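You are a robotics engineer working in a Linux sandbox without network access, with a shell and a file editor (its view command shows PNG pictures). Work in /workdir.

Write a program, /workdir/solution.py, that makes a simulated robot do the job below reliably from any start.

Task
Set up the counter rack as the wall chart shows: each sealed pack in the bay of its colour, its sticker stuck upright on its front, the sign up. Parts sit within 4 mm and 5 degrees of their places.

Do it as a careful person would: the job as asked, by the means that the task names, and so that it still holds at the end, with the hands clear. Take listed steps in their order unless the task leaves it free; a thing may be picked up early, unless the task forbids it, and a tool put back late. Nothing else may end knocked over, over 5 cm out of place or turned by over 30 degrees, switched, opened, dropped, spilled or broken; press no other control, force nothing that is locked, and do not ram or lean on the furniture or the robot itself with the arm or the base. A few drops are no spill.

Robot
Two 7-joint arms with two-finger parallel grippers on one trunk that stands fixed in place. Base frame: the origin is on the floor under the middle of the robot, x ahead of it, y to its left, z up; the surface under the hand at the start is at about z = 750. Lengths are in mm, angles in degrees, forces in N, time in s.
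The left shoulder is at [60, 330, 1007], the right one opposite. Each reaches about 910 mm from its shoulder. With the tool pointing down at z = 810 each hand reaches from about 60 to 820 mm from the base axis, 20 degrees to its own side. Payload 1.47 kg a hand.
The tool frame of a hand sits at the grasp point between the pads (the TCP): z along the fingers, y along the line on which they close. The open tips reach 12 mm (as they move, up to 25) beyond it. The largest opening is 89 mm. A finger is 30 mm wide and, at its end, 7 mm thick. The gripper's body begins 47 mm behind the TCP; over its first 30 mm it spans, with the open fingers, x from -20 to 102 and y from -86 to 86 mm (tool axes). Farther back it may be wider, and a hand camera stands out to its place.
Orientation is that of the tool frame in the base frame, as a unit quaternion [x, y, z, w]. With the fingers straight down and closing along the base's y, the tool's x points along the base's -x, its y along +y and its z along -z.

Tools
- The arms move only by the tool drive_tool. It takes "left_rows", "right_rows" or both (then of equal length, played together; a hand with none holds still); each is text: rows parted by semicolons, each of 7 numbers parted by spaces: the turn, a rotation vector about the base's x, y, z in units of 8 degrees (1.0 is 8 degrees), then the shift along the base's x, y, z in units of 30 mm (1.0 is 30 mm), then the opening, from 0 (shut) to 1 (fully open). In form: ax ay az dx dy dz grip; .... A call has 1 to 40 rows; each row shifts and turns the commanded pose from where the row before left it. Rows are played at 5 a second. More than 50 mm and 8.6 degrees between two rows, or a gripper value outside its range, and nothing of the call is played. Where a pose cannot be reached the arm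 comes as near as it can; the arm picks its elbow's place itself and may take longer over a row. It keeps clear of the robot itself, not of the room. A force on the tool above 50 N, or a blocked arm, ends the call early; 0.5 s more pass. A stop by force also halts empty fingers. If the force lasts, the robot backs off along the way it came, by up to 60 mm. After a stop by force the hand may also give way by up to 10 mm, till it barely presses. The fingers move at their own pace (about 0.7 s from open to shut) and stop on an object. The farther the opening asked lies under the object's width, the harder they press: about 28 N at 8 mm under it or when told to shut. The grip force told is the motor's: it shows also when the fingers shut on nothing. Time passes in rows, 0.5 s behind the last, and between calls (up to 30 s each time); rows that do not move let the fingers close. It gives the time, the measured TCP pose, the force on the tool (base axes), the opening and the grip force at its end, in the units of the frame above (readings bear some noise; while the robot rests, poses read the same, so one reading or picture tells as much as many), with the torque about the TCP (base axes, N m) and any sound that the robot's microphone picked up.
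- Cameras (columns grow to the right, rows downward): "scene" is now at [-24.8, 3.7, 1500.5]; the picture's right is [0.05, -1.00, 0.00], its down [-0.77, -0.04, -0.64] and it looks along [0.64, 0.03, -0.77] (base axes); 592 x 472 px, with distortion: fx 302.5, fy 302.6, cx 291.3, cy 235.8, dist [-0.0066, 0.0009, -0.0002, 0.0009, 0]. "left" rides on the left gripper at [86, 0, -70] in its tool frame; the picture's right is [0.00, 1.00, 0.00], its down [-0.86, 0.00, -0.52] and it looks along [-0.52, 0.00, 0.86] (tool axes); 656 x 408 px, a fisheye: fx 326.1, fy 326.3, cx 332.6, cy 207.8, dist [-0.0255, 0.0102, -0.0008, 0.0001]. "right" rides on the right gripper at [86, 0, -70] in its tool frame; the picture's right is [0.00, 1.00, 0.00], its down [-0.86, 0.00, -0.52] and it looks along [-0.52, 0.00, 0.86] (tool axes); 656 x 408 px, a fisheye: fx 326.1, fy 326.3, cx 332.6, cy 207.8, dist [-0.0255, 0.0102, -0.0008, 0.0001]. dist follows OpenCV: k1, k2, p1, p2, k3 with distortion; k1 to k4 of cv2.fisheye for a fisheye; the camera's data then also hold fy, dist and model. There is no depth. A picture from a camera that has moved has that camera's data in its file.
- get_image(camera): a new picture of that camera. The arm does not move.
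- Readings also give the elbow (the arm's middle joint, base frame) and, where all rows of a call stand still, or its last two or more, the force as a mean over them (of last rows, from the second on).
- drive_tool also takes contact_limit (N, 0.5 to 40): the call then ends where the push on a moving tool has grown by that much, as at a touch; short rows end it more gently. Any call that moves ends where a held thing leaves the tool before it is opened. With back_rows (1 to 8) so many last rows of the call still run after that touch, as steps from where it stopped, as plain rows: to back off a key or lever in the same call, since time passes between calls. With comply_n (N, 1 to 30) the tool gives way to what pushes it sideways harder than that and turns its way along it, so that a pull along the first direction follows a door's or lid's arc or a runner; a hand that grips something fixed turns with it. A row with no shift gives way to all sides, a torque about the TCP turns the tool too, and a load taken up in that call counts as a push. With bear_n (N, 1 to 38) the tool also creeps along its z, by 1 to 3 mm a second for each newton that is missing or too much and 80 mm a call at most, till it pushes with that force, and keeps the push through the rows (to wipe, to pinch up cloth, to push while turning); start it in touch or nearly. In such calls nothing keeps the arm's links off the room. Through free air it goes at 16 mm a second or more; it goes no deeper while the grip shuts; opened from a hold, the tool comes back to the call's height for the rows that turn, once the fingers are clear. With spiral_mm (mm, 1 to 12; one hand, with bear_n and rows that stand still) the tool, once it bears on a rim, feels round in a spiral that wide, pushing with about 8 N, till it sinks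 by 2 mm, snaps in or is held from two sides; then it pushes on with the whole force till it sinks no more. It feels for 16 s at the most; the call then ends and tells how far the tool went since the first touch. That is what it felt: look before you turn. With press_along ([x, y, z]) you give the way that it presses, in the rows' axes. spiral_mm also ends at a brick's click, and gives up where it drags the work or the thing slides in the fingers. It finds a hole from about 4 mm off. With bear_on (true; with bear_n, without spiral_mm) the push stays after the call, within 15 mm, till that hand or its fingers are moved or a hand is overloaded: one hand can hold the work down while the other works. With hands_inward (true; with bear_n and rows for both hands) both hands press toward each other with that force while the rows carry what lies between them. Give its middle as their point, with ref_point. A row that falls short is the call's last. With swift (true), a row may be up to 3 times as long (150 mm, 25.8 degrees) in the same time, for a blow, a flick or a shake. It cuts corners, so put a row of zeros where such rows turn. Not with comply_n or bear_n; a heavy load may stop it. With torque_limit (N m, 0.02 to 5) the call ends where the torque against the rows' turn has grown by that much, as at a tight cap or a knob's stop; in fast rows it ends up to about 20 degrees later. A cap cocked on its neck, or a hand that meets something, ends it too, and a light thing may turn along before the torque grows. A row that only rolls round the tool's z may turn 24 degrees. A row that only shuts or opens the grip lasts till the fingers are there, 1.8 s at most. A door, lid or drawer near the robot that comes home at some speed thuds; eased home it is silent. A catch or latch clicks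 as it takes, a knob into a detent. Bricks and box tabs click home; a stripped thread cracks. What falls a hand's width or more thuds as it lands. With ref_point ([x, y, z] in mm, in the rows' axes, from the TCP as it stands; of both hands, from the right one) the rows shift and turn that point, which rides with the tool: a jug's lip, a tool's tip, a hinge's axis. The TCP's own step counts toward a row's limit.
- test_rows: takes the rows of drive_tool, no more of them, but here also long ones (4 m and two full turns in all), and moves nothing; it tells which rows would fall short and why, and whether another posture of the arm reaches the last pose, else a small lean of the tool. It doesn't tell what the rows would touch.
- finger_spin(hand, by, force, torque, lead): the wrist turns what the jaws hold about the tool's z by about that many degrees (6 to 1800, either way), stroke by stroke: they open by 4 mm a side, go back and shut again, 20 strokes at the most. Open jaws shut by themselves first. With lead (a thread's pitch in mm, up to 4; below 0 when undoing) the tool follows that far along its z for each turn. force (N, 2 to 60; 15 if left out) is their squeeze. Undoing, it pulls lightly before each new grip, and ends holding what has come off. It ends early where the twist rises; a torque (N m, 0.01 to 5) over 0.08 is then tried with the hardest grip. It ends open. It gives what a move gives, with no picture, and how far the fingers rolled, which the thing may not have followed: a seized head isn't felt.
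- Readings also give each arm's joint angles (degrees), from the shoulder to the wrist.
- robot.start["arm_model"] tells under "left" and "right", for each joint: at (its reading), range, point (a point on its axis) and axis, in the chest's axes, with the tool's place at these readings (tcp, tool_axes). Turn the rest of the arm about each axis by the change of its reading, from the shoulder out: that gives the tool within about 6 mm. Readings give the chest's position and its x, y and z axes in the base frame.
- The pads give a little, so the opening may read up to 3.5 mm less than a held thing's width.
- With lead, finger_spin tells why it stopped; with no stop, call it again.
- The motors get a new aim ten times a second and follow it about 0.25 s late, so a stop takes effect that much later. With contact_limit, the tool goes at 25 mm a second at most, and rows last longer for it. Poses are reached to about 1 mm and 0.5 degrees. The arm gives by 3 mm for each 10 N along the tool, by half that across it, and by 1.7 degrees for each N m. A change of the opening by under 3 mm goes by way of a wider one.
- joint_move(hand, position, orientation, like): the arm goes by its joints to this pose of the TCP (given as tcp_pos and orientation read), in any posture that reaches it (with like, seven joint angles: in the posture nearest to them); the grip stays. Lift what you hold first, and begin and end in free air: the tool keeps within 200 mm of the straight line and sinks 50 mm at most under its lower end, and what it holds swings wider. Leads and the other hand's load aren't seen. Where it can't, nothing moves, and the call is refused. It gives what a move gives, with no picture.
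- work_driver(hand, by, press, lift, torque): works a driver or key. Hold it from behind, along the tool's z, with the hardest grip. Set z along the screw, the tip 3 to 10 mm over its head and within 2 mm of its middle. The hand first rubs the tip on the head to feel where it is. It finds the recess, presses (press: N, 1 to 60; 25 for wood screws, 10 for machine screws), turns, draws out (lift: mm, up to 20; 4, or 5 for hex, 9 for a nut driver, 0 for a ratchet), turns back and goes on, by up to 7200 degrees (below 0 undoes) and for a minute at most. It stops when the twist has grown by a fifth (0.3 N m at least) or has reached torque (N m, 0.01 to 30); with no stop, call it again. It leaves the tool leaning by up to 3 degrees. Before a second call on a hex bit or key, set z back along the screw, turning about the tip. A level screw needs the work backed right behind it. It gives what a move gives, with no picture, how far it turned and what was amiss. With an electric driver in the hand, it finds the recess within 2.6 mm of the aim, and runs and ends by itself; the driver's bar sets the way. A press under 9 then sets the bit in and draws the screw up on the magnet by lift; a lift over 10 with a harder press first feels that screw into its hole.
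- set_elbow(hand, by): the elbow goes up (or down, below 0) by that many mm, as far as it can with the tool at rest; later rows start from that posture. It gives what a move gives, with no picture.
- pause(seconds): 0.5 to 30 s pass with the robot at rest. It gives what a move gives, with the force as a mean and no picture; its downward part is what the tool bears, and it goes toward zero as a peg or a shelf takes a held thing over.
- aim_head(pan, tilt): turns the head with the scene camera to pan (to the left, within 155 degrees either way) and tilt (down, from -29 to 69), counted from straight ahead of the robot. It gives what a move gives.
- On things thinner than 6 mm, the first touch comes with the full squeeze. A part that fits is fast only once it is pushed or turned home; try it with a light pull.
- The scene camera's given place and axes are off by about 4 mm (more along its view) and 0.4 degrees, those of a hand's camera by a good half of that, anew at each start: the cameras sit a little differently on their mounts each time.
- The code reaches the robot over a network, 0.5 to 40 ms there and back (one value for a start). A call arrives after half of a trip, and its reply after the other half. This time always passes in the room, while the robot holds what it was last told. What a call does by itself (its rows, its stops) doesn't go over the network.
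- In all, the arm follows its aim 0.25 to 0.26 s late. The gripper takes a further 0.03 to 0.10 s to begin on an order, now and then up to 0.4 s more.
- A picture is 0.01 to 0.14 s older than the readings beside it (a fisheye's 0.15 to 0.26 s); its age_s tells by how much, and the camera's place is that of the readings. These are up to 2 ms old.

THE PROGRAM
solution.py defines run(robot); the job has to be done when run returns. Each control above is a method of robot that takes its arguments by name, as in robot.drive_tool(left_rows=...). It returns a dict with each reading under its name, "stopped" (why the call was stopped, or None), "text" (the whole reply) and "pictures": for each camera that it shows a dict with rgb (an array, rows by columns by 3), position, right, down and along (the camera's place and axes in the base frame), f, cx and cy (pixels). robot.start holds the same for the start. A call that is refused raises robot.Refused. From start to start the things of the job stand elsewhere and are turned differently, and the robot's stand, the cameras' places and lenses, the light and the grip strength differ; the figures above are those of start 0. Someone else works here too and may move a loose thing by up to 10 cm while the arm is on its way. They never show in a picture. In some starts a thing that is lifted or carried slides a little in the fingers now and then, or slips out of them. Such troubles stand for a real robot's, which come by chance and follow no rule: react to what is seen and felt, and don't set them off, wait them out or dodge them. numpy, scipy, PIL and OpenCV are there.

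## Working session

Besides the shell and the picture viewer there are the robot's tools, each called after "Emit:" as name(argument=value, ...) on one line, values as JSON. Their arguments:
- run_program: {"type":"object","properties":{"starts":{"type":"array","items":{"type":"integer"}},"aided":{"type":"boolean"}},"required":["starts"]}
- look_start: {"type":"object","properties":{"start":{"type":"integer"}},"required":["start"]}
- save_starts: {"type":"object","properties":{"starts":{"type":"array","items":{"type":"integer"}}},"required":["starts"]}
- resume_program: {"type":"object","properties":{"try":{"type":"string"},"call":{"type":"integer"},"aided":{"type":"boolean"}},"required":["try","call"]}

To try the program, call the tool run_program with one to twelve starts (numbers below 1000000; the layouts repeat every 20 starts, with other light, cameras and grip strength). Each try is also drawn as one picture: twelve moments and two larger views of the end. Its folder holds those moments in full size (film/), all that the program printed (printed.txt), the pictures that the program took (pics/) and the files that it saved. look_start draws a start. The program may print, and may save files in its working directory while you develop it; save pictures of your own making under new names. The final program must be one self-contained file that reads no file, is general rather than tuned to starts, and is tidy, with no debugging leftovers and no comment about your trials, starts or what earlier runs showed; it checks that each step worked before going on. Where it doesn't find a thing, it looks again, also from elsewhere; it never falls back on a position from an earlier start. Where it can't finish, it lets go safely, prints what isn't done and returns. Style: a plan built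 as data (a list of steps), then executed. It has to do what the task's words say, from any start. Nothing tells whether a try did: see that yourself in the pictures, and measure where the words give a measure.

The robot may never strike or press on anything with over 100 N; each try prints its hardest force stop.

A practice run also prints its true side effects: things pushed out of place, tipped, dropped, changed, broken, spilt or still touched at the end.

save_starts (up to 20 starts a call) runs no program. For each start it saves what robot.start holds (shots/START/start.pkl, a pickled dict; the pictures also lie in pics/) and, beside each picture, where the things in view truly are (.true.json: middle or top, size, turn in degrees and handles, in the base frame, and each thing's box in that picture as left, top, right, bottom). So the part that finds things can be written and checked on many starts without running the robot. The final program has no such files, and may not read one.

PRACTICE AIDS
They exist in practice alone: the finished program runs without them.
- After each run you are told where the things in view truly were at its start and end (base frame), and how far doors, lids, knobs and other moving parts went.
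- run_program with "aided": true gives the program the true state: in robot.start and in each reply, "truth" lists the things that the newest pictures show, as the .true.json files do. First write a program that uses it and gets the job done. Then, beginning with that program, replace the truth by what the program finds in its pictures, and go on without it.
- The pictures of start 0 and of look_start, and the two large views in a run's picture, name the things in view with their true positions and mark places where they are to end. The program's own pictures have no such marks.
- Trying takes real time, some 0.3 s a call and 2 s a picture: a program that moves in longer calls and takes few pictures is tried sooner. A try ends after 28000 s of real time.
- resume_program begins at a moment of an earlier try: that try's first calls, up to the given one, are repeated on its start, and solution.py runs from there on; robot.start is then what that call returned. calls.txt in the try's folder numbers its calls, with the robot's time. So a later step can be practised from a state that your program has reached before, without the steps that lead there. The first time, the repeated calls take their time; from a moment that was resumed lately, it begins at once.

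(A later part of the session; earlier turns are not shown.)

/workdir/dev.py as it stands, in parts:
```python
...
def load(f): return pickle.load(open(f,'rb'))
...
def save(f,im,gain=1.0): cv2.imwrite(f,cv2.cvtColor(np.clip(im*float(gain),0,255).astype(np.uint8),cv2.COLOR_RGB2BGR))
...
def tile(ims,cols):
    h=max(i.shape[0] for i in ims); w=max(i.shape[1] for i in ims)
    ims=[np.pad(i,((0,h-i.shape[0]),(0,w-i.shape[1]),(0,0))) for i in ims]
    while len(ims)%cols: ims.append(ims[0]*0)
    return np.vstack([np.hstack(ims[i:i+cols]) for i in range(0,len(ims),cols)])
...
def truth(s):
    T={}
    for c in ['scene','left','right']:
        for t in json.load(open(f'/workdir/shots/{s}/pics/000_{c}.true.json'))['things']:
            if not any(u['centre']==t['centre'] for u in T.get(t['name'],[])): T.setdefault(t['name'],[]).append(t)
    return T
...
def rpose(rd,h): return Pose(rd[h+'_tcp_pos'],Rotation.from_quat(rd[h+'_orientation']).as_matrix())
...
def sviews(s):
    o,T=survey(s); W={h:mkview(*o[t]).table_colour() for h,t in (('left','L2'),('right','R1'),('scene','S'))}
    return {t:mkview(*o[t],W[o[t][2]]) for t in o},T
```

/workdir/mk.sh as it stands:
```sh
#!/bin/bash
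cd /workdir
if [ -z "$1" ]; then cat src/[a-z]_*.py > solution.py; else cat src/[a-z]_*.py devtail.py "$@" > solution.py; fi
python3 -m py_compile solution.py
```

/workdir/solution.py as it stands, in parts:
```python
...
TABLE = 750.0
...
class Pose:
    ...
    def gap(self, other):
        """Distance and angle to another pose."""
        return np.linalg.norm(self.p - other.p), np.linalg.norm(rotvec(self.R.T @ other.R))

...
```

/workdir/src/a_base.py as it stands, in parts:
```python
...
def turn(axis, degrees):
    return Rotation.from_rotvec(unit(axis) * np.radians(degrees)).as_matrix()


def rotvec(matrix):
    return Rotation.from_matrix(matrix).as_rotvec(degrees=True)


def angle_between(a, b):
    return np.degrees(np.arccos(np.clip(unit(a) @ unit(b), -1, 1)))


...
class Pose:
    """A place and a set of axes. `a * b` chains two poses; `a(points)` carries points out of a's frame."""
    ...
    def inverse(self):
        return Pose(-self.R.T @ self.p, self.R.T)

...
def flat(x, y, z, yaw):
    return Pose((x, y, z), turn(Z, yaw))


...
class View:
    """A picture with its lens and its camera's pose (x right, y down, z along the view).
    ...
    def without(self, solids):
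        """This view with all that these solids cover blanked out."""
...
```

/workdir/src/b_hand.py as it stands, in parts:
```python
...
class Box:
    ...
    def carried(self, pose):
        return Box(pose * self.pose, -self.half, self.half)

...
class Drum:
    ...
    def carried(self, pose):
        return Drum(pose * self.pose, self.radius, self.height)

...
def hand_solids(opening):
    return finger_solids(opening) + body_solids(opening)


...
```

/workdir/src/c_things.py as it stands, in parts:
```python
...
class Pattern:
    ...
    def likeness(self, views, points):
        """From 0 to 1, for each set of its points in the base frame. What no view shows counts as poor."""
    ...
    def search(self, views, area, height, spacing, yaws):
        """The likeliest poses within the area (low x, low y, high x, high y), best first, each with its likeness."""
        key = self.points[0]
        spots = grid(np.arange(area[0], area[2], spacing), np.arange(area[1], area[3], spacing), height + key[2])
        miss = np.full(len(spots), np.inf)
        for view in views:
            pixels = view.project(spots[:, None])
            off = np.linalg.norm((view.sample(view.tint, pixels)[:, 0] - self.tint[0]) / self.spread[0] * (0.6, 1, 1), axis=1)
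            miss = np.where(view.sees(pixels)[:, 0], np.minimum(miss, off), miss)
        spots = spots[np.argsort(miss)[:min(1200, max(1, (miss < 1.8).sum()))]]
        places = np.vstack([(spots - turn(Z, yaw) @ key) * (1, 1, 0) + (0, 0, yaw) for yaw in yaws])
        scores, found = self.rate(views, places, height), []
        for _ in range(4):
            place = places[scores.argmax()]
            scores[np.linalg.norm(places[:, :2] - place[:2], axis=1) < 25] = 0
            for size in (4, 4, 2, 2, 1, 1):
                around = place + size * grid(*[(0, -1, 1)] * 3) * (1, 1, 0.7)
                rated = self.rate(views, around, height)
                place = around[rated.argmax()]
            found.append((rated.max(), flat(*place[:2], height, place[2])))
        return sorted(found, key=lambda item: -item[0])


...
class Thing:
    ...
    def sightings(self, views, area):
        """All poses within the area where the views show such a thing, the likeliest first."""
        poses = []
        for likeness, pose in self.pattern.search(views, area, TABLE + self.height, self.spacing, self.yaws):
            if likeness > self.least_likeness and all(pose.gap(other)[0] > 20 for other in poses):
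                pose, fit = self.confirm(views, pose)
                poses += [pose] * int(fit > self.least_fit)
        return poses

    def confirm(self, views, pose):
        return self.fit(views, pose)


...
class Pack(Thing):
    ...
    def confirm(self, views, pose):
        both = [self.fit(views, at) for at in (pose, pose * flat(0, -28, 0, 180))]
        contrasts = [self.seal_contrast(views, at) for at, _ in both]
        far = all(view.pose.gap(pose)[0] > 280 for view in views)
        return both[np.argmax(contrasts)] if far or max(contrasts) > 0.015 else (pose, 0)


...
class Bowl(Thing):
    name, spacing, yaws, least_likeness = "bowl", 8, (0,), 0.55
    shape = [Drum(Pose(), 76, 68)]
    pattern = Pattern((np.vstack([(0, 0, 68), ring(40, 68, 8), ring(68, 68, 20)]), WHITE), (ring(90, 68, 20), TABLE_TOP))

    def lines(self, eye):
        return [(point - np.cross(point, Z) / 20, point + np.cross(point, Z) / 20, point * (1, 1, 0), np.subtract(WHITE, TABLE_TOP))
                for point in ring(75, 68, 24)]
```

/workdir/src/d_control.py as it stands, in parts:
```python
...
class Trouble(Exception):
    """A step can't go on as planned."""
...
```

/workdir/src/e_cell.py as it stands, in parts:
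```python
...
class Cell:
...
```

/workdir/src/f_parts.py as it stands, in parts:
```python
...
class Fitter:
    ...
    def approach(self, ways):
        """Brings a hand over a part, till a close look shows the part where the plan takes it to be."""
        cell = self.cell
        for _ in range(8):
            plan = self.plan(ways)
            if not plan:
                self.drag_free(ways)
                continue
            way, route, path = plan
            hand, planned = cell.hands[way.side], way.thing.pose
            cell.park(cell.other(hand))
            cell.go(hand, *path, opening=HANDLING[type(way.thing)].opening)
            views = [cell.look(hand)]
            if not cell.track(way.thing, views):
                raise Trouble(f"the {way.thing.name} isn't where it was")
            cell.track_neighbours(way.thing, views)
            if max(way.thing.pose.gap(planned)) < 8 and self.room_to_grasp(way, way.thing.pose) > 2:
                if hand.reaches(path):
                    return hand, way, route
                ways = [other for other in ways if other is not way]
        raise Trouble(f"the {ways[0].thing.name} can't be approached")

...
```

```bash
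cd /workdir && export OMP_NUM_THREADS=1; ./py - <<'E'
exec(open('dev.py').read())
ims=[]
for s in range(20,30):
    V,T=sviews(s); vs=[V[t] for t in ('R1','L2','L1')]; B=Bowl()
    c=B.pattern.search(vs,WORK_AREA,TABLE,8,(0,)); t=T.get('weighing bowl',[None])[0]
    print(s,t and t['centre'],*['%s %.2f/%.2f'%(p.p[:2].round(),l,B.fit(vs,p)[1]) for l,p in c], t and B.pattern.likeness(vs,flat(*t['centre'][:2],750,0)(B.pattern.points)[None]))
    if s in (20,22,24,26): ims.append(np.clip(V['L1'].rgb[::-1,::-1][:300,130:530],0,255).astype(np.uint8))
save('tmp/a.png',tile(ims,2))
E
```

```text
20 [770.0, 370.0, 784.0] [844. -86.] 0.74/0.22 [ 836. -136.] 0.72/0.15 [ 826. -160.] 0.69/0.06 [ 799. -140.] 0.68/0.12 [0.64]
21 [670.0, 370.0, 784.0] [675. 363.] 0.70/0.98 [778. -85.] 0.69/0.20 [ 781. -160.] 0.67/0.12 [827. -83.] 0.67/0.24 [0.68]
22 [720.0, 420.0, 784.0] [818. -45.] 0.75/0.29 [797. -45.] 0.72/0.19 [817. -71.] 0.71/0.19 [851. -41.] 0.70/0.36 [0.67]
23 [670.0, 320.0, 784.0] [666. 314.] 0.76/0.83 [ 778. -121.] 0.73/0.20 [ 749. -126.] 0.72/0.10 [ 747. -108.] 0.72/0.19 [0.75]
24 None [832. 309.] 0.66/1.00 [ 847. -174.] 0.66/0.18 [ 848. -196.] 0.65/0.07 [ 850. -141.] 0.65/0.22 None
25 [720.0, 270.0, 784.0] [721. 265.] 0.79/0.88 [714. 267.] 0.77/0.91 [736. 274.] 0.73/0.88 [ 819. -157.] 0.68/0.25 [0.76]
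26 None [815. 267.] 0.76/0.98 [817. 262.] 0.75/0.98 [819. 254.] 0.71/1.00 [ 841. -217.] 0.67/0.14 None
27 None [768. 214.] 0.79/0.96 [770. 206.] 0.75/1.00 [784. 216.] 0.75/0.98 [ 836. -260.] 0.70/0.15 None
28 [770.0, 270.0, 784.0] [773. 264.] 0.71/0.98 [ 844. -166.] 0.68/0.23 [ 858. -218.] 0.68/0.18 [ 834. -216.] 0.67/0.18 [0.68]
29 [720.0, 270.0, 784.0] [718. 259.] 0.75/0.98 [ 817. -218.] 0.70/0.19 [ 791. -220.] 0.70/0.17 [ 812. -168.] 0.69/0.27 [0.71]
```

View /workdir/tmp/a.png

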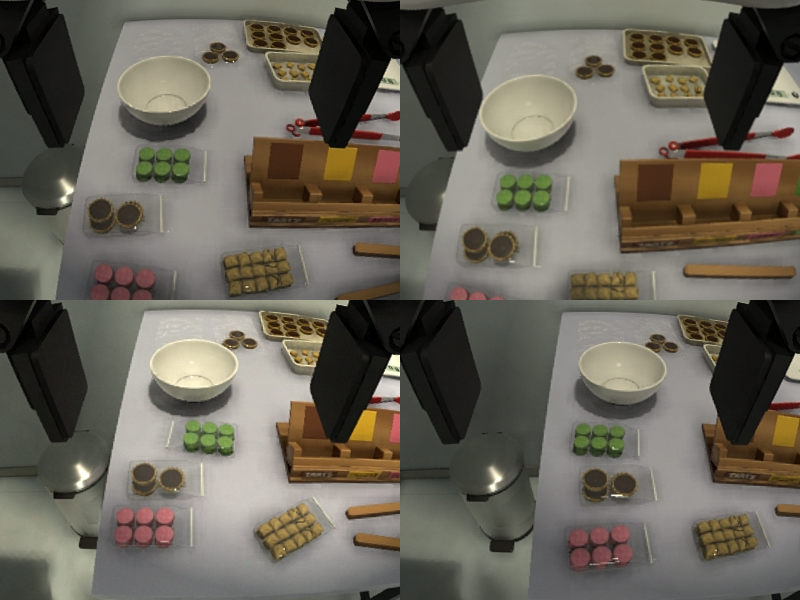

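```bash
cd /workdir && ./py - <<'E'
p='src/c_things.py'; s=open(p).read()
s=s.replace("        for _ in range(4):\n            place = places[scores.argmax()]","        for _ in range(8):\n            place = places[scores.argmax()]")
s=s.replace("place[:2], axis=1) < 25] = 0","place[:2], axis=1) < 6 * spacing] = 0")
s=s.replace('''        """All poses within the area where the views show such a thing, the likeliest first."""
        poses = []
        for likeness, pose in self.pattern.search(views, area, TABLE + self.height, self.spacing, self.yaws):
            if likeness > self.least_likeness and all(pose.gap(other)[0] > 20 for other in poses):
                pose, fit = self.confirm(views, pose)
                poses += [pose] * int(fit > self.least_fit)
        return poses
''','''        """The poses within the area where the views show such a thing, the likeliest first."""
        for likeness, pose in self.pattern.search(views, area, TABLE + self.height, self.spacing, self.yaws):
            if likeness > self.least_likeness:
                pose, fit = self.confirm(views, pose)
                if fit > self.least_fit:
                    yield pose
''')
s=s.replace('"bowl", 8, (0,), 0.55','"bowl", 10, (0,), 0.5')
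open(p,'w').write(s)
E
cp devtail.py devtail_old.py
cat > devtail.py <<'E'


import pickle, time, traceback
np.set_printoptions(suppress=True,precision=1,linewidth=200)
LOG=open('log.txt','w',buffering=1)
def log(*a): print(*a,file=LOG)
NAMES={'tart':'tart','pillow':'pillow biscuit','berry':'berry biscuit','matcha':'matcha biscuit'}
def tname(th):
    if isinstance(th,Pack): return 'sealed %s pack'%NAMES[th.flavour.name]
    if isinstance(th,Sticker): return NAMES[th.flavour.name]+' sticker'
    return {'rack':'counter rack','sign':'shop sign','post':'sign post','bowl':'weighing bowl'}.get(th.name,th.name)
class Spy:
    def __init__(s,r):
        s.r=r; s.start=r.start; s.Refused=r.Refused; s.truth={}; s.n=0; s.last=dict(r.start); s.upd(r.start); s.cell=None; s.views=[]
    def upd(s,rep):
        T={}
        for t in rep.get('truth') or []: T.setdefault(t['name'],[]).append(t)
        for k,v in T.items(): s.truth[k]=(s.n,v)
        s.last.update(rep)
    def __getattr__(s,name):
        def f(**k):
            s.n+=1
            try: rep=getattr(s.r,name)(**k)
            except s.Refused as e: log('  #%d'%s.n,name,'REFUSED',e); raise
            s.upd(rep); who='/'.join(f.name for f in traceback.extract_stack()[-5:-1] if f.name not in('move','drive','picture','w','<listcomp>','_note'))
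            if name=='get_image':
                c=k['camera']; C=s.cell
                st={'hands':{n:(h.mount_error and (h.mount_error.p,h.mount_error.R),h.table_colour,h.load and h.load.name) for n,h in C.hands.items()},
                    'things':[(t.name,t.pose and (t.pose.p,t.pose.R),t.place and (t.place.p,t.place.R)) for t in C.things+list(C.stickers.values())]}
                pickle.dump((rep['pictures'][c],rep.get('truth'),{a:b for a,b in s.last.items() if a not in('pictures','truth','arm_model')},c,st),open('%03d.pkl'%s.n,'wb'))
                log('  #%d'%s.n,'pic',c[0],who)
            elif name=='test_rows':
                if 'fall short' in rep['text']: log('  #%d'%s.n,'test',who,rep['text'][:150])
            elif name!='pause':
                h=k.get('hand') or ('left' if 'left_rows' in k else 'right')
                snd=[l for l in rep['text'].split('\n') if 'sound' in l or 'heard' in l]
                log('  #%d'%s.n,name[:5],h[0],who,np.round(rep[h+'_tcp_pos']).astype(int),'F',rep[h+'_wrist_force'],'w',rep[h+'_grip_width'],('STOP '+rep['stopped'][:110]) if rep['stopped'] else '',*snd, np.round(rep[h+'_joint angles']).astype(int) if name=='joint_move' else '')
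            return rep
        return f
    def err(s,th,pose,frame=None):
        n,ts=s.truth.get(tname(th),(0,[]))
        if not ts or pose is None or s.n-n>3: return '?'
        c=pose((0,0,{'rack':46,'sticker stand':30,'bowl':34}.get(th.name,0)))
        t=min(ts,key=lambda t:np.linalg.norm(c-t['centre'])); d=(c-t['centre'])@(frame or pose).R
        y=(np.degrees(np.arctan2(pose.x[1],pose.x[0]))-t['yaw']+90)%180-90
        return '%s y%.1f t%.0f/%d'%(d,y,angle_between(pose.z,Z),t['tilt'])
def wrap(cls,name,after,before=None):
    old=getattr(cls,name)
    def w(self,*a,**k):
        b=before(self,*a,**k) if before else None
        r=old(self,*a,**k); after(self,r,b,*a,**k); return r
    setattr(cls,name,w)
_run=run
def run(robot):
    S=Spy(robot); t0=time.time()
    wrap(Cell,'__init__',lambda c,*a:setattr(S,'cell',c))
    def keep(th,r,b,*a,**k): th.lastfit=r[1]; th.lastpose=r[0]
    wrap(Thing,'fit',keep)
    wrap(Cell,'track',lambda c,r,b,th,v:log('E track',th.name,r,'fit %.2f'%th.lastfit,'moved',np.array(th.pose.gap(b)),'err',S.err(th,th.pose)),lambda c,th,v:th.pose)
    wrap(Cell,'find_all',lambda c,*a:log('E found',[(t.name,t.pose and t.pose.p[:2].round().tolist()) for t in c.things if not t.place]))
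    wrap(Cell,'refit',lambda c,r,b,th,*a:log('E refit',th.name,'fit %.2f'%r[1],'moved',(th.pose.inverse()*r[0]).p,rotvec(th.pose.R.T@r[0].R),'err',S.err(th,r[0]),'was',S.err(th,th.pose)))
    for K in (Fitter,Labeller):
        wrap(K,'sits_right',lambda f,r,b,th,v:log('E sits',th.name,r,'fit %.2f'%th.lastfit,'off',(th.pose.inverse()*th.lastpose).p,rotvec(th.pose.R.T@th.lastpose.R),'err',S.err(th,th.lastpose),'target-true',S.err(th,th.pose)))
    wrap(Labeller,'find_on_liner',lambda f,r,b,th:log('E liner',th.name,'fit %.2f'%th.lastfit,'err',S.err(th,th.pose)))
    wrap(Labeller,'measure',lambda f,r,b,th:log('E held',th.name,'fit %.2f'%th.lastfit,'moved',(b.inverse()*th.lastpose).p,rotvec(b.R.T@th.lastpose.R),'err',S.err(th,th.lastpose)),lambda f,th:th.pose)
    wrap(Fitter,'plan',lambda f,r,b,ways:log('E plan',r and (r[0].thing.name,r[0].side,[i for i,x in enumerate(ways) if x is r[0]],len(r[1]))))
    old=Trouble.__init__
    def noisy(self,*a): log('E TROUBLE',*a); old(self,*a)
    Trouble.__init__=noisy
    import builtins
    globals()['print']=lambda *a,**k:(builtins.print(*a,**k) if k else (builtins.print('E >>',*a,file=LOG),builtins.print(*a)))
    try: _run(S)
    finally: log('E END clock',S.last.get('clock'),'calls',S.n,'real %.0f'%(time.time()-t0))
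E
./mk.sh /dev/null && echo ok
```

```text
ok
```

Emit:
run_program(starts=[3,14], aided=true)

```text
start 3: the program crashed; ended at 179 s after 107 calls; force stops 0; side effects: show tarts is still touched; picture: runs/024_start3/film.png
truly, at the start (base frame, mm): counter rack middle [534.0, 38.0, 796.0], turned -89.0 degrees; sealed tart pack middle [469.0, 369.0, 763.0], turned -176.0 degrees; tart sticker middle [500.0, -260.0, 805.0], turned -108.0 degrees; sealed pillow biscuit pack middle [371.0, 193.0, 763.0], turned 60.0 degrees; pillow biscuit sticker middle [469.0, -355.0, 805.0], turned -108.0 degrees; sealed berry biscuit pack middle [355.0, 370.0, 763.0], turned 12.0 degrees; berry biscuit sticker middle [515.0, -213.0, 805.0], turned -108.0 degrees; sealed matcha biscuit pack middle [548.0, 303.0, 763.0], turned 178.0 degrees; matcha biscuit sticker middle [484.0, -308.0, 805.0], turned -108.0 degrees; sign post middle [344.0, -41.0, 757.0], turned -116.0 degrees; sign post middle [414.0, -13.0, 757.0], turned -122.0 degrees; shop sign middle [389.0, -290.0, 776.0], turned -97.0 degrees; sticker stand middle [492.0, -284.0, 780.0], turned -108.0 degrees; weighing bowl middle [670.0, 320.0, 784.0], turned -90.0 degrees; tongs middle [650.0, -25.0, 765.0], turned -84.0 degrees; mix label middle [635.0, -230.0, 750.0], turned -78.0 degrees
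truly, at the end (base frame, mm): counter rack middle [537.0, 38.0, 796.0], turned -90.0 degrees; sealed tart pack middle [523.0, 160.0, 879.0], turned -90.0 degrees; sealed pillow biscuit pack middle [533.0, 77.0, 824.0], turned -90.0 degrees; sealed berry biscuit pack middle [533.0, 0.0, 824.0], turned -90.0 degrees; sealed matcha biscuit pack middle [548.0, 303.0, 763.0], turned 178.0 degrees; sign post middle [344.0, -41.0, 757.0], turned -116.0 degrees; sign post middle [414.0, -13.0, 757.0], turned -122.0 degrees; shop sign middle [389.0, -290.0, 776.0], turned -97.0 degrees; weighing bowl middle [670.0, 320.0, 784.0], turned -90.0 degrees; tongs middle [650.0, -25.0, 765.0], turned -84.0 degrees; pillow biscuit middle [782.0, 96.0, 759.0], turned -42.0 degrees; pillow biscuit middle [784.0, 70.0, 759.0], turned 32.0 degrees; pillow biscuit dish middle [785.0, 60.0, 764.0], turned -85.0 degrees; pillow biscuit middle [784.0, 47.0, 759.0], turned 35.0 degrees; pillow biscuit middle [805.0, 102.0, 759.0], turned -50.0 degrees; pillow biscuit middle [787.0, 19.0, 759.0], turned -7.0 degrees
seat the berry pack
seat the pillow pack
seat the tart pack
Traceback (most recent call last):
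  File "solution.py", line 1372, in run
    try: _run(S)
         ~~~~^^^
  File "solution.py", line 1298, in run
    step.action(step.subject)
    ~~~~~~~~~~~^^^^^^^^^^^^^^
  File "solution.py", line 1155, in install
    self.insert(hand, way)
    ~~~~~~~~~~~^^^^^^^^^^^
  File "solution.py", line 1139, in insert
    raise Trouble(f"the {way.thing.name} won't go in")
<run_path>.Trouble: the tart pack won't go in

start 14: the program crashed; ended at 188 s after 115 calls; force stops 0; side effects: show tarts is still touched; picture: runs/024_start14/film.png
truly, at the start (base frame, mm): counter rack middle [527.0, -38.0, 796.0], turned -93.0 degrees; sealed tart pack middle [457.0, 295.0, 763.0], turned -179.0 degrees; tart sticker middle [561.0, -314.0, 805.0], turned -100.0 degrees; sealed pillow biscuit pack middle [386.0, 138.0, 763.0], turned -175.0 degrees; pillow biscuit sticker middle [543.0, -413.0, 805.0], turned -100.0 degrees; sealed berry biscuit pack middle [358.0, 306.0, 763.0], turned 19.0 degrees; berry biscuit sticker middle [570.0, -265.0, 805.0], turned -100.0 degrees; sealed matcha biscuit pack middle [544.0, 258.0, 763.0], turned -179.0 degrees; matcha biscuit sticker middle [552.0, -363.0, 805.0], turned -100.0 degrees; sign post middle [343.0, -26.0, 757.0], turned -128.0 degrees; sign post middle [428.0, -34.0, 757.0], turned -125.0 degrees; shop sign middle [378.0, -326.0, 776.0], turned 107.0 degrees; sticker stand middle [557.0, -339.0, 780.0], turned -100.0 degrees
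truly, at the end (base frame, mm): counter rack middle [527.0, -38.0, 796.0], turned -93.0 degrees; sealed tart pack middle [536.0, 82.0, 867.0], turned -93.0 degrees; tart sticker middle [561.0, -314.0, 805.0], turned -100.0 degrees; sealed pillow biscuit pack middle [525.0, 2.0, 824.0], turned -93.0 degrees; sealed berry biscuit pack middle [521.0, -76.0, 824.0], turned -93.0 degrees; sealed matcha biscuit pack middle [544.0, 258.0, 763.0], turned -179.0 degrees; matcha biscuit sticker middle [552.0, -363.0, 805.0], turned -100.0 degrees; sign post middle [343.0, -26.0, 757.0], turned -128.0 degrees; sign post middle [428.0, -34.0, 757.0], turned -125.0 degrees; shop sign middle [378.0, -326.0, 776.0], turned 107.0 degrees; tongs middle [650.0, -74.0, 765.0], turned -84.0 degrees; weighing bowl middle [670.0, 270.0, 784.0], turned -90.0 degrees; pillow biscuit middle [782.0, 46.0, 759.0], turned -42.0 degrees; pillow biscuit middle [784.0, 20.0, 759.0], turned 32.0 degrees; pillow biscuit dish middle [785.0, 10.0, 764.0], turned -85.0 degrees; pillow biscuit middle [784.0, -3.0, 759.0], turned 35.0 degrees
seat the berry pack
seat the pillow pack
seat the tart pack
Traceback (most recent call last):
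  File "solution.py", line 1372, in run
    try: _run(S)
         ~~~~^^^
  File "solution.py", line 1298, in run
    step.action(step.subject)
    ~~~~~~~~~~~^^^^^^^^^^^^^^
  File "solution.py", line 1155, in install
    self.insert(hand, way)
    ~~~~~~~~~~~^^^^^^^^^^^
  File "solution.py", line 1139, in insert
    raise Trouble(f"the {way.thing.name} won't go in")
<run_path>.Trouble: the tart pack won't go in
```

```bash
cd /workdir && wc -l solution.py src/*.py | tail -10; cut -c1-190 runs/024_start3/log.txt | grep -v " pic " | head -100
```

```text
  1373 solution.py
   256 src/a_base.py
   137 src/b_hand.py
   278 src/c_things.py
   157 src/d_control.py
   156 src/e_cell.py
   181 src/f_parts.py
   108 src/g_stickers.py
    27 src/z_run.py
  2673 total
  #2 drive r survey/go [ 440 -300 1070] F [-0.2, 0.0, -0.2] w 88.9  
  #5 joint r survey/park/go/swing [ 330 -560 1080] F [0.7, 0.5, -0.2] w 88.9  [-56 -25  12 122   5  82 134]
  #7 drive l survey/go [ 440   31 1069] F [-0.2, -0.1, 0.0] w 88.7  
  #10 joint l run/survey/go/swing [ 440  321 1069] F [0.5, -0.1, 0.8] w 88.7  [  68  -35  -49  118  -26   86 -154]
  #13 joint l survey/park/go/swing [ 330  560 1080] F [1.0, 0.5, -0.7] w 88.7  [-56 -25  12 122   5  82 135]
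E track rack True fit 0.83 moved [1. 0.] err [0.5 0.1 0. ] y-0.1 t0/0
E found [('rack', [534.0, 37.0]), ('sign', [388.0, -290.0]), ('sticker stand', [492.0, -284.0]), ('bowl', [670.0, 319.0]), ('tart pack', [466.0, 368.0]), ('pillow pack', [370.0, 193.0]), ('b
E >> seat the berry pack
E plan ('berry pack', 'left', [0], 29)
  #14 joint l install/approach/go/swing [ 354  373 1026] F [0.5, -1.1, -0.8] w 88.7  [  -8  -34  -18  140   20   79 -105]
  #15 drive l approach/go [355 372 848] F [-0.1, 0.5, 0.5] w 66.0  
E track berry pack True fit 0.45 moved [1.4 0.1] err [0.8 1.  0. ] y-0.0 t0/0
  #19 drive l install/pick_up [355 374 838] F [0.5, 0.1, -0.8] w 66.0  
  #20 drive l install/pick_up/feel [355 374 779] F [-0.9, -0.4, -0.9] w 66.0  
  #21 drive l install/pick_up/grip [355 374 779] F [-0.2, 0.4, 0.4] w 56.0  
  #22 drive l run/install [528  -2 878] F [0.5, -0.4, -0.2] w 56.0  
  #24 drive r watch/go [ 451 -115  954] F [0.3, -0.5, 0.4] w 88.9  
E track rack True fit 0.75 moved [1.2 0.1] err [ 0.2 -1.1  0. ] y-0.2 t0/0
E refit berry pack fit 0.31 moved [  0.  -23.3  -3.1] [ 8.6 -0.   0. ] err [ -0.  -20.9   2.6] y-0.1 t68/61 was [-0.   2.3  2.5] y-0.1 t60/61
  #29 drive l install/insert/feel [530  -2 860] F [0.1, -1.1, -1.3] w 56.0  
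E track rack True fit 0.76 moved [0.3 0. ] err [ 0.3 -0.8  0. ] y-0.2 t0/0
E refit berry pack fit 0.36 moved [  0.4  -4.  -18.6] [-5.1 -0.   0. ] err [  0.3  -1.  -16.2] y-0.1 t55/61 was [-0.1  1.5  2.6] y-0.1 t60/61
  #34 drive l install/insert/feel [518  -1 838] F [0.0, 1.1, 1.1] w 56.0 STOP stopped in row 10 (left hand): the force on the tool changed by as much as was asked; the commanded pose now l 
  #35 drive l install/let_go/grip [518  -1 838] F [0.7, 0.6, -0.5] w 64.0  
  #36 drive l install/let_go [491  -2 885] F [0.3, 0.8, 0.4] w 64.0  
E sits berry pack True fit 0.70 off [-2.3  2.9 -2.8] [-1.1 -0.2  0.2] err [-0.9  2.  -1.2] y-0.2 t59/60 target-true [ 1.4 -0.9  1.6] y-0.2 t60/60
E >> seat the pillow pack
E plan ('pillow pack', 'left', [1], 21)
  #42 drive r park/go [ 330 -561 1078] F [-0.2, -0.5, 0.6] w 88.9  
  #44 drive l approach/go [371 192 848] F [0.7, -0.7, -0.9] w 65.9  
E track pillow pack True fit 0.41 moved [0.8 1.2] err [-0.1  1.5  0. ] y0.8 t0/0
  #48 drive l install/pick_up [370 192 837] F [0.4, 0.1, 0.9] w 65.9  
  #49 drive l install/pick_up/feel [370 193 778] F [0.0, 0.1, -0.4] w 65.9  
  #50 drive l install/pick_up/grip [370 192 778] F [-0.5, 0.6, 0.3] w 56.5  
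  #51 drive l run/install [522  76 873] F [0.0, 0.0, 0.2] w 56.5  
  #53 drive r watch/go [450 -36 956] F [0.5, -0.2, 0.4] w 88.9  
E track rack True fit 0.73 moved [0.5 0.3] err [ 0.3 -1.3  0. ] y0.0 t0/0
E refit pillow pack fit 0.44 moved [  0.    7.1 -16.4] [-15.6   0.1  -0.2] err [  0.1  12.5 -13.6] y0.9 t45/60 was [ 0.   1.3 -0.1] y0.9 t60/60
  #58 drive l install/insert/feel [507  76 850] F [-0.2, -0.4, -1.1] w 56.5  
E track rack True fit 0.56 moved [0.2 0.1] err [ 0.3 -1.5  0. ] y-0.1 t0/0
E refit pillow pack fit 0.42 moved [  0.8 -10.2   5.3] [5.3 0.  0. ] err [ 1.   1.4 -8. ] y0.2 t65/75 was [  0.2  12.4 -13.1] y0.2 t60/75
  #63 drive l install/insert/feel [506  77 836] F [0.9, 0.1, 0.4] w 56.5 STOP stopped in row 13 (left hand): the force on the tool changed by as much as was asked; the commanded pose now l 
  #64 drive l install/let_go/grip [506  77 836] F [-0.2, -1.4, 0.1] w 64.0  
  #65 drive l install/let_go [463  77 870] F [-0.1, 0.3, 0.4] w 64.0  
E sits pillow pack True fit 0.82 off [ 0.2  2.1 -1. ] [-1.   0.5  0.7] err [-0.4  0.8  1.4] y0.7 t59/60 target-true [-0.6 -1.3  2.4] y-0.1 t60/60
E >> seat the tart pack
E plan ('tart pack', 'left', [0], 37)
  #71 drive r park/go [ 330 -561 1081] F [0.0, 0.7, 0.4] w 88.9  
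  #72 drive l approach/go [ 464   77 1025] F [-0.1, -0.5, -0.2] w 66.3  
  #73 joint l install/approach/go/swing [ 466  365 1025] F [-0.3, -0.6, -0.2] w 66.3  [-27 -12  35 122 -23  76 108]
  #74 drive l approach/go [465 365 848] F [0.3, 0.1, 0.2] w 66.2  
E track tart pack True fit 0.47 moved [0.4 1.4] err [3.2 1.2 0. ] y1.5 t0/0
  #78 drive l install/pick_up [466 364 839] F [-0.5, 0.3, -0.6] w 66.5  
  #79 drive l install/pick_up/feel [466 365 779] F [-0.3, -0.1, -0.4] w 66.5  
  #80 drive l install/pick_up/grip [466 365 779] F [0.3, -0.2, 0.8] w 56.2  
  #81 drive l run/install [523 156 900] F [0.1, -0.2, -1.1] w 56.2  
  #82 drive l run/install [523 156 878] F [-0.9, -1.1, -0.1] w 56.2  
  #84 drive r watch/go [446  45 955] F [0.1, 0.1, -0.2] w 88.9  
E track rack True fit 0.74 moved [0.5 0.1] err [-0.  -1.2  0. ] y-0.2 t0/0
E refit tart pack fit 0.70 moved [-0.8 -8.4 -1.8] [-22.6   0.   -0.1] err [-0.9 -4.1 -1.3] y-0.0 t37/60 was [-0.1  4.1  2.1] y0.0 t60/60
  #89 drive l install/insert/feel [519 154 880] F [-0.1, -0.2, 0.1] w 56.2 STOP stopped in row 10 (left hand): the force on the tool changed by as much as was asked; the commanded pose now l
  #90 drive l install/insert [518 157 882] F [-3.8, 0.4, 3.2] w 56.2  
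E track rack True fit 0.76 moved [0.4 0.2] err [-0.2 -1.8  0. ] y-0.4 t0/0
E refit tart pack fit 0.62 moved [ 1.3  7.6 -0.6] [-2.7 -0.   0.2] err [ 0.2  3.6 -2. ] y-0.1 t57/83 was [-1.1 -4.1 -1.6] y-0.2 t60/83
  #95 drive l install/insert/feel [516 157 880] F [-2.7, -1.1, 1.7] w 56.2 STOP stopped in row 3 (left hand): the force on the tool changed by as much as was asked; the commanded pose now li
  #96 drive l install/insert [515 156 874] F [-8.7, 0.3, 5.8] w 56.2  
E track rack True fit 0.82 moved [1.9 0.5] err [-0.7 -2.   0. ] y0.1 t0/0
E refit tart pack fit 0.71 moved [ 1.1 -2.3  0.3] [20.9 -0.1  0.1] err [ 1.4  0.9 -2.1] y0.5 t81/85 was [ 0.4  3.9 -2. ] y0.5 t60/85
  #101 drive l install/insert/feel [529 159 862] F [-2.2, 0.1, 1.3] w 56.2  
E track rack True fit 0.71 moved [0.3 0.2] err [-0.7 -1.7  0. ] y-0.1 t0/0
E refit tart pack fit 0.42 moved [ -1.1  -2.2 -18.4] [ 3.2 -0.1  0. ] err [  0.2  -2.1 -20.6] y0.2 t64/65 was [ 1.3  1.3 -2.3] y0.3 t61/65
  #106 drive l install/insert/feel [508 159 859] F [0.9, 0.8, 0.6] w 56.2 STOP stopped in row 13 (left hand): the force on the tool changed by as much as was asked; the commanded pose now l 
  #107 drive l install/insert [511 160 894] F [0.1, 0.0, -0.9] w 56.2  
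E TROUBLE the tart pack won't go in
E END clock 178.9 calls 107 real 358
```

```bash
cd /workdir && grep -E " pic " runs/024_start3/log.txt | awk '{printf "%s%s:%s ",$1,$3,$4}' | sed 's/install\///g;s/\/look//g' ; cat >> dev.py <<'E'
def rec(run,n):
    p,t,rd,c,st=load(glob.glob(f'/workdir/runs/{run}')[0]+'/%03d.pkl'%n); m,W,ld=st['hands'][c]
    o='left' if c=='right' else 'right'
    v=View(p,Pose(*m) if m else Pose(),W); raw=copy.copy(v)
    v=v.without([b.carried(rpose(rd,c)) for b in hand_solids(rd[c+'_grip_width'])[:8]]+[b.carried(rpose(rd,o)) for b in hand_solids(rd[o+'_grip_width'])])
    v.T={}
    for x in t or []: v.T.setdefault(x['name'],[]).append(x)
    v.rd,v.side,v.st=rd,c,st; v.things={}
    for name,po,pl in st['things']: v.things.setdefault(name,[]).append(po and Pose(*po))
    return v
def im8(v,gain=1.2): return np.ascontiguousarray(np.clip(v.rgb[::-1,::-1]*gain,0,255).astype(np.uint8))
E
./py - <<'E'
exec(open('dev.py').read())
save('tmp/a.png',tile([im8(rec('024_start3',n)) for n in (17,26,28,55,86,88)],2))
E
```

```text
#4r:run/survey #9l:run/survey #12l:run/survey #17l:approach #26l:insert/measure #28r:insert/measure #31l:insert/measure #33r:insert/measure #38l:run #40r:run #46l:approach #55l:insert/measure #57r:insert/measure #60l:insert/measure #62r:insert/measure #67l:run #69r:run #76l:approach #86l:insert/measure #88r:insert/measure #92l:insert/measure #94r:insert/measure #98l:insert/measure #100r:insert/measure #103l:insert/measure #105r:insert/measure 
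```

View /workdir/tmp/a.png

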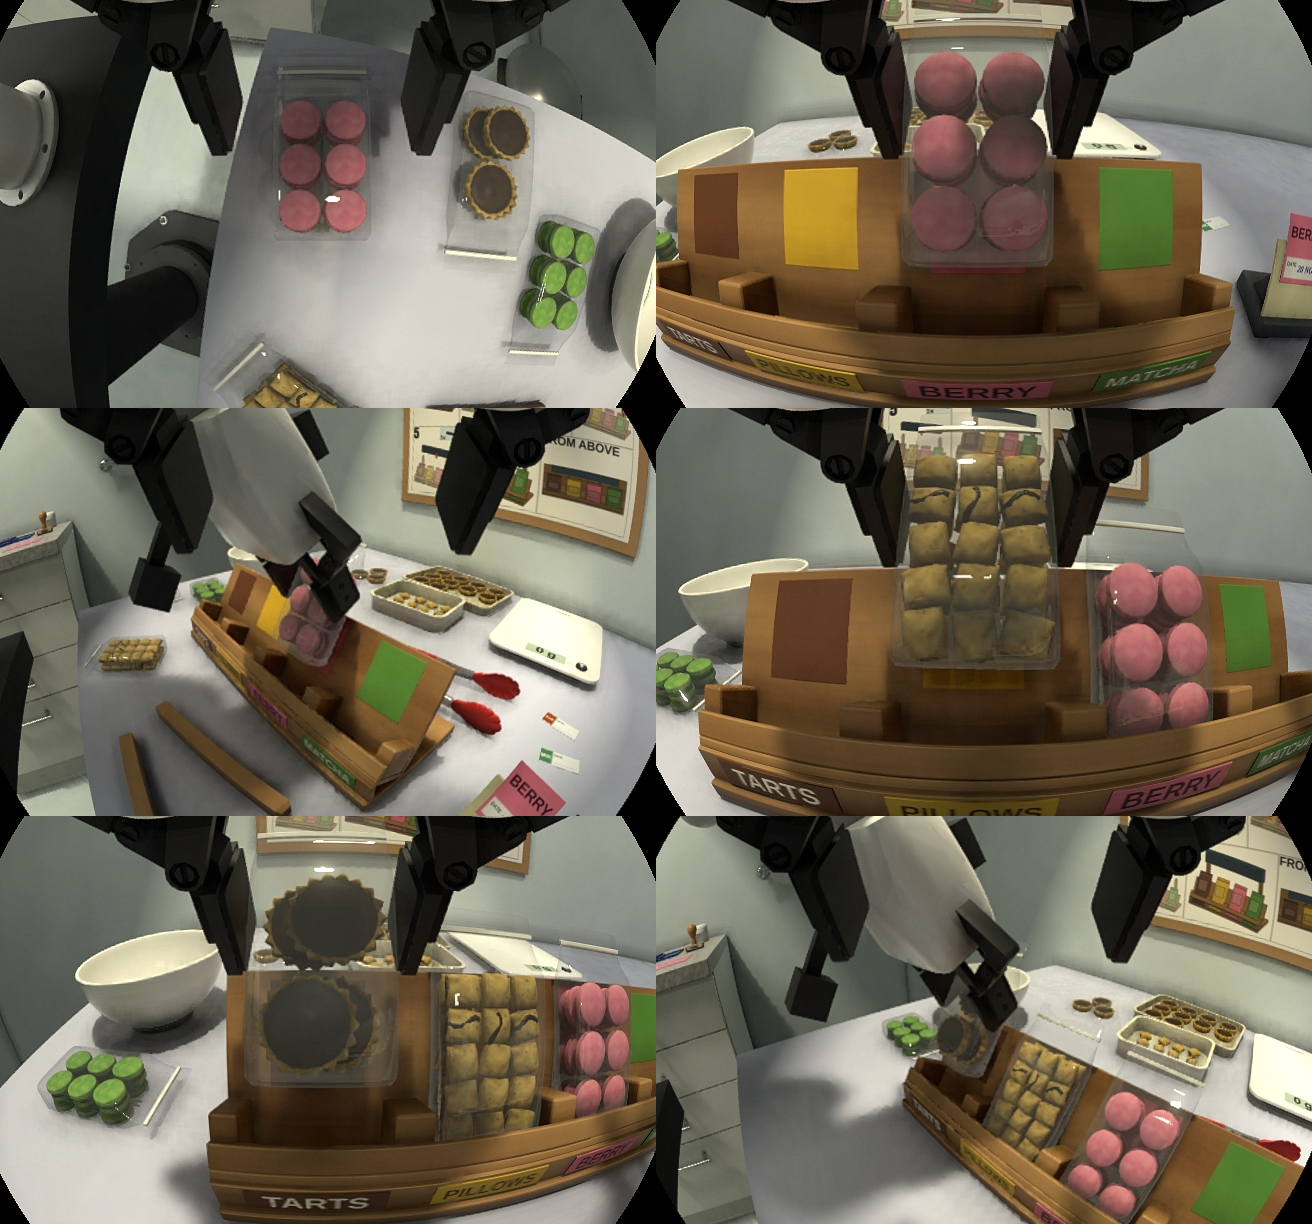

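```bash
cd /workdir && ./py - <<'E'
p='devtail.py'; s=open(p).read()
s=s.replace('''            s.n+=1
            try: rep=getattr(s.r,name)(**k)
''','''            s.n+=1; t1=time.time()
            try: rep=getattr(s.r,name)(**k); TIMES[name]=TIMES.get(name,0)+time.time()-t1
''')
s=s.replace("def log(*a)","TIMES={}\ndef log(*a)")
s=s.replace("'real %.0f'%(time.time()-t0))","'real %.0f'%(time.time()-t0),'cpu %.0f'%time.process_time(),{k:round(v) for k,v in TIMES.items()})")
s=s.replace("    old=Trouble.__init__","    if 'cheat' in globals(): cheat(S)\n    old=Trouble.__init__")
open(p,'w').write(s)
E
cat > xa.py <<'E'
def cheat(S):
    old=Cell.refit
    def refit(c,th,views,frame,span,freedom):
        if not isinstance(th,Pack): return old(c,th,views,frame,span,freedom)
        t=S.truth[tname(th)][1][0]
        d=th.pose.inverse()(t['centre']); a=t['tilt']-angle_between(th.pose.z,Z)
        log('E truepack',th.name,d,'%.0f'%a)
        return th.pose*Pose(d*(0,1,1),turn(X,a)),1
    Cell.refit=refit
E
./mk.sh xa.py
```

```text
(no output)
```

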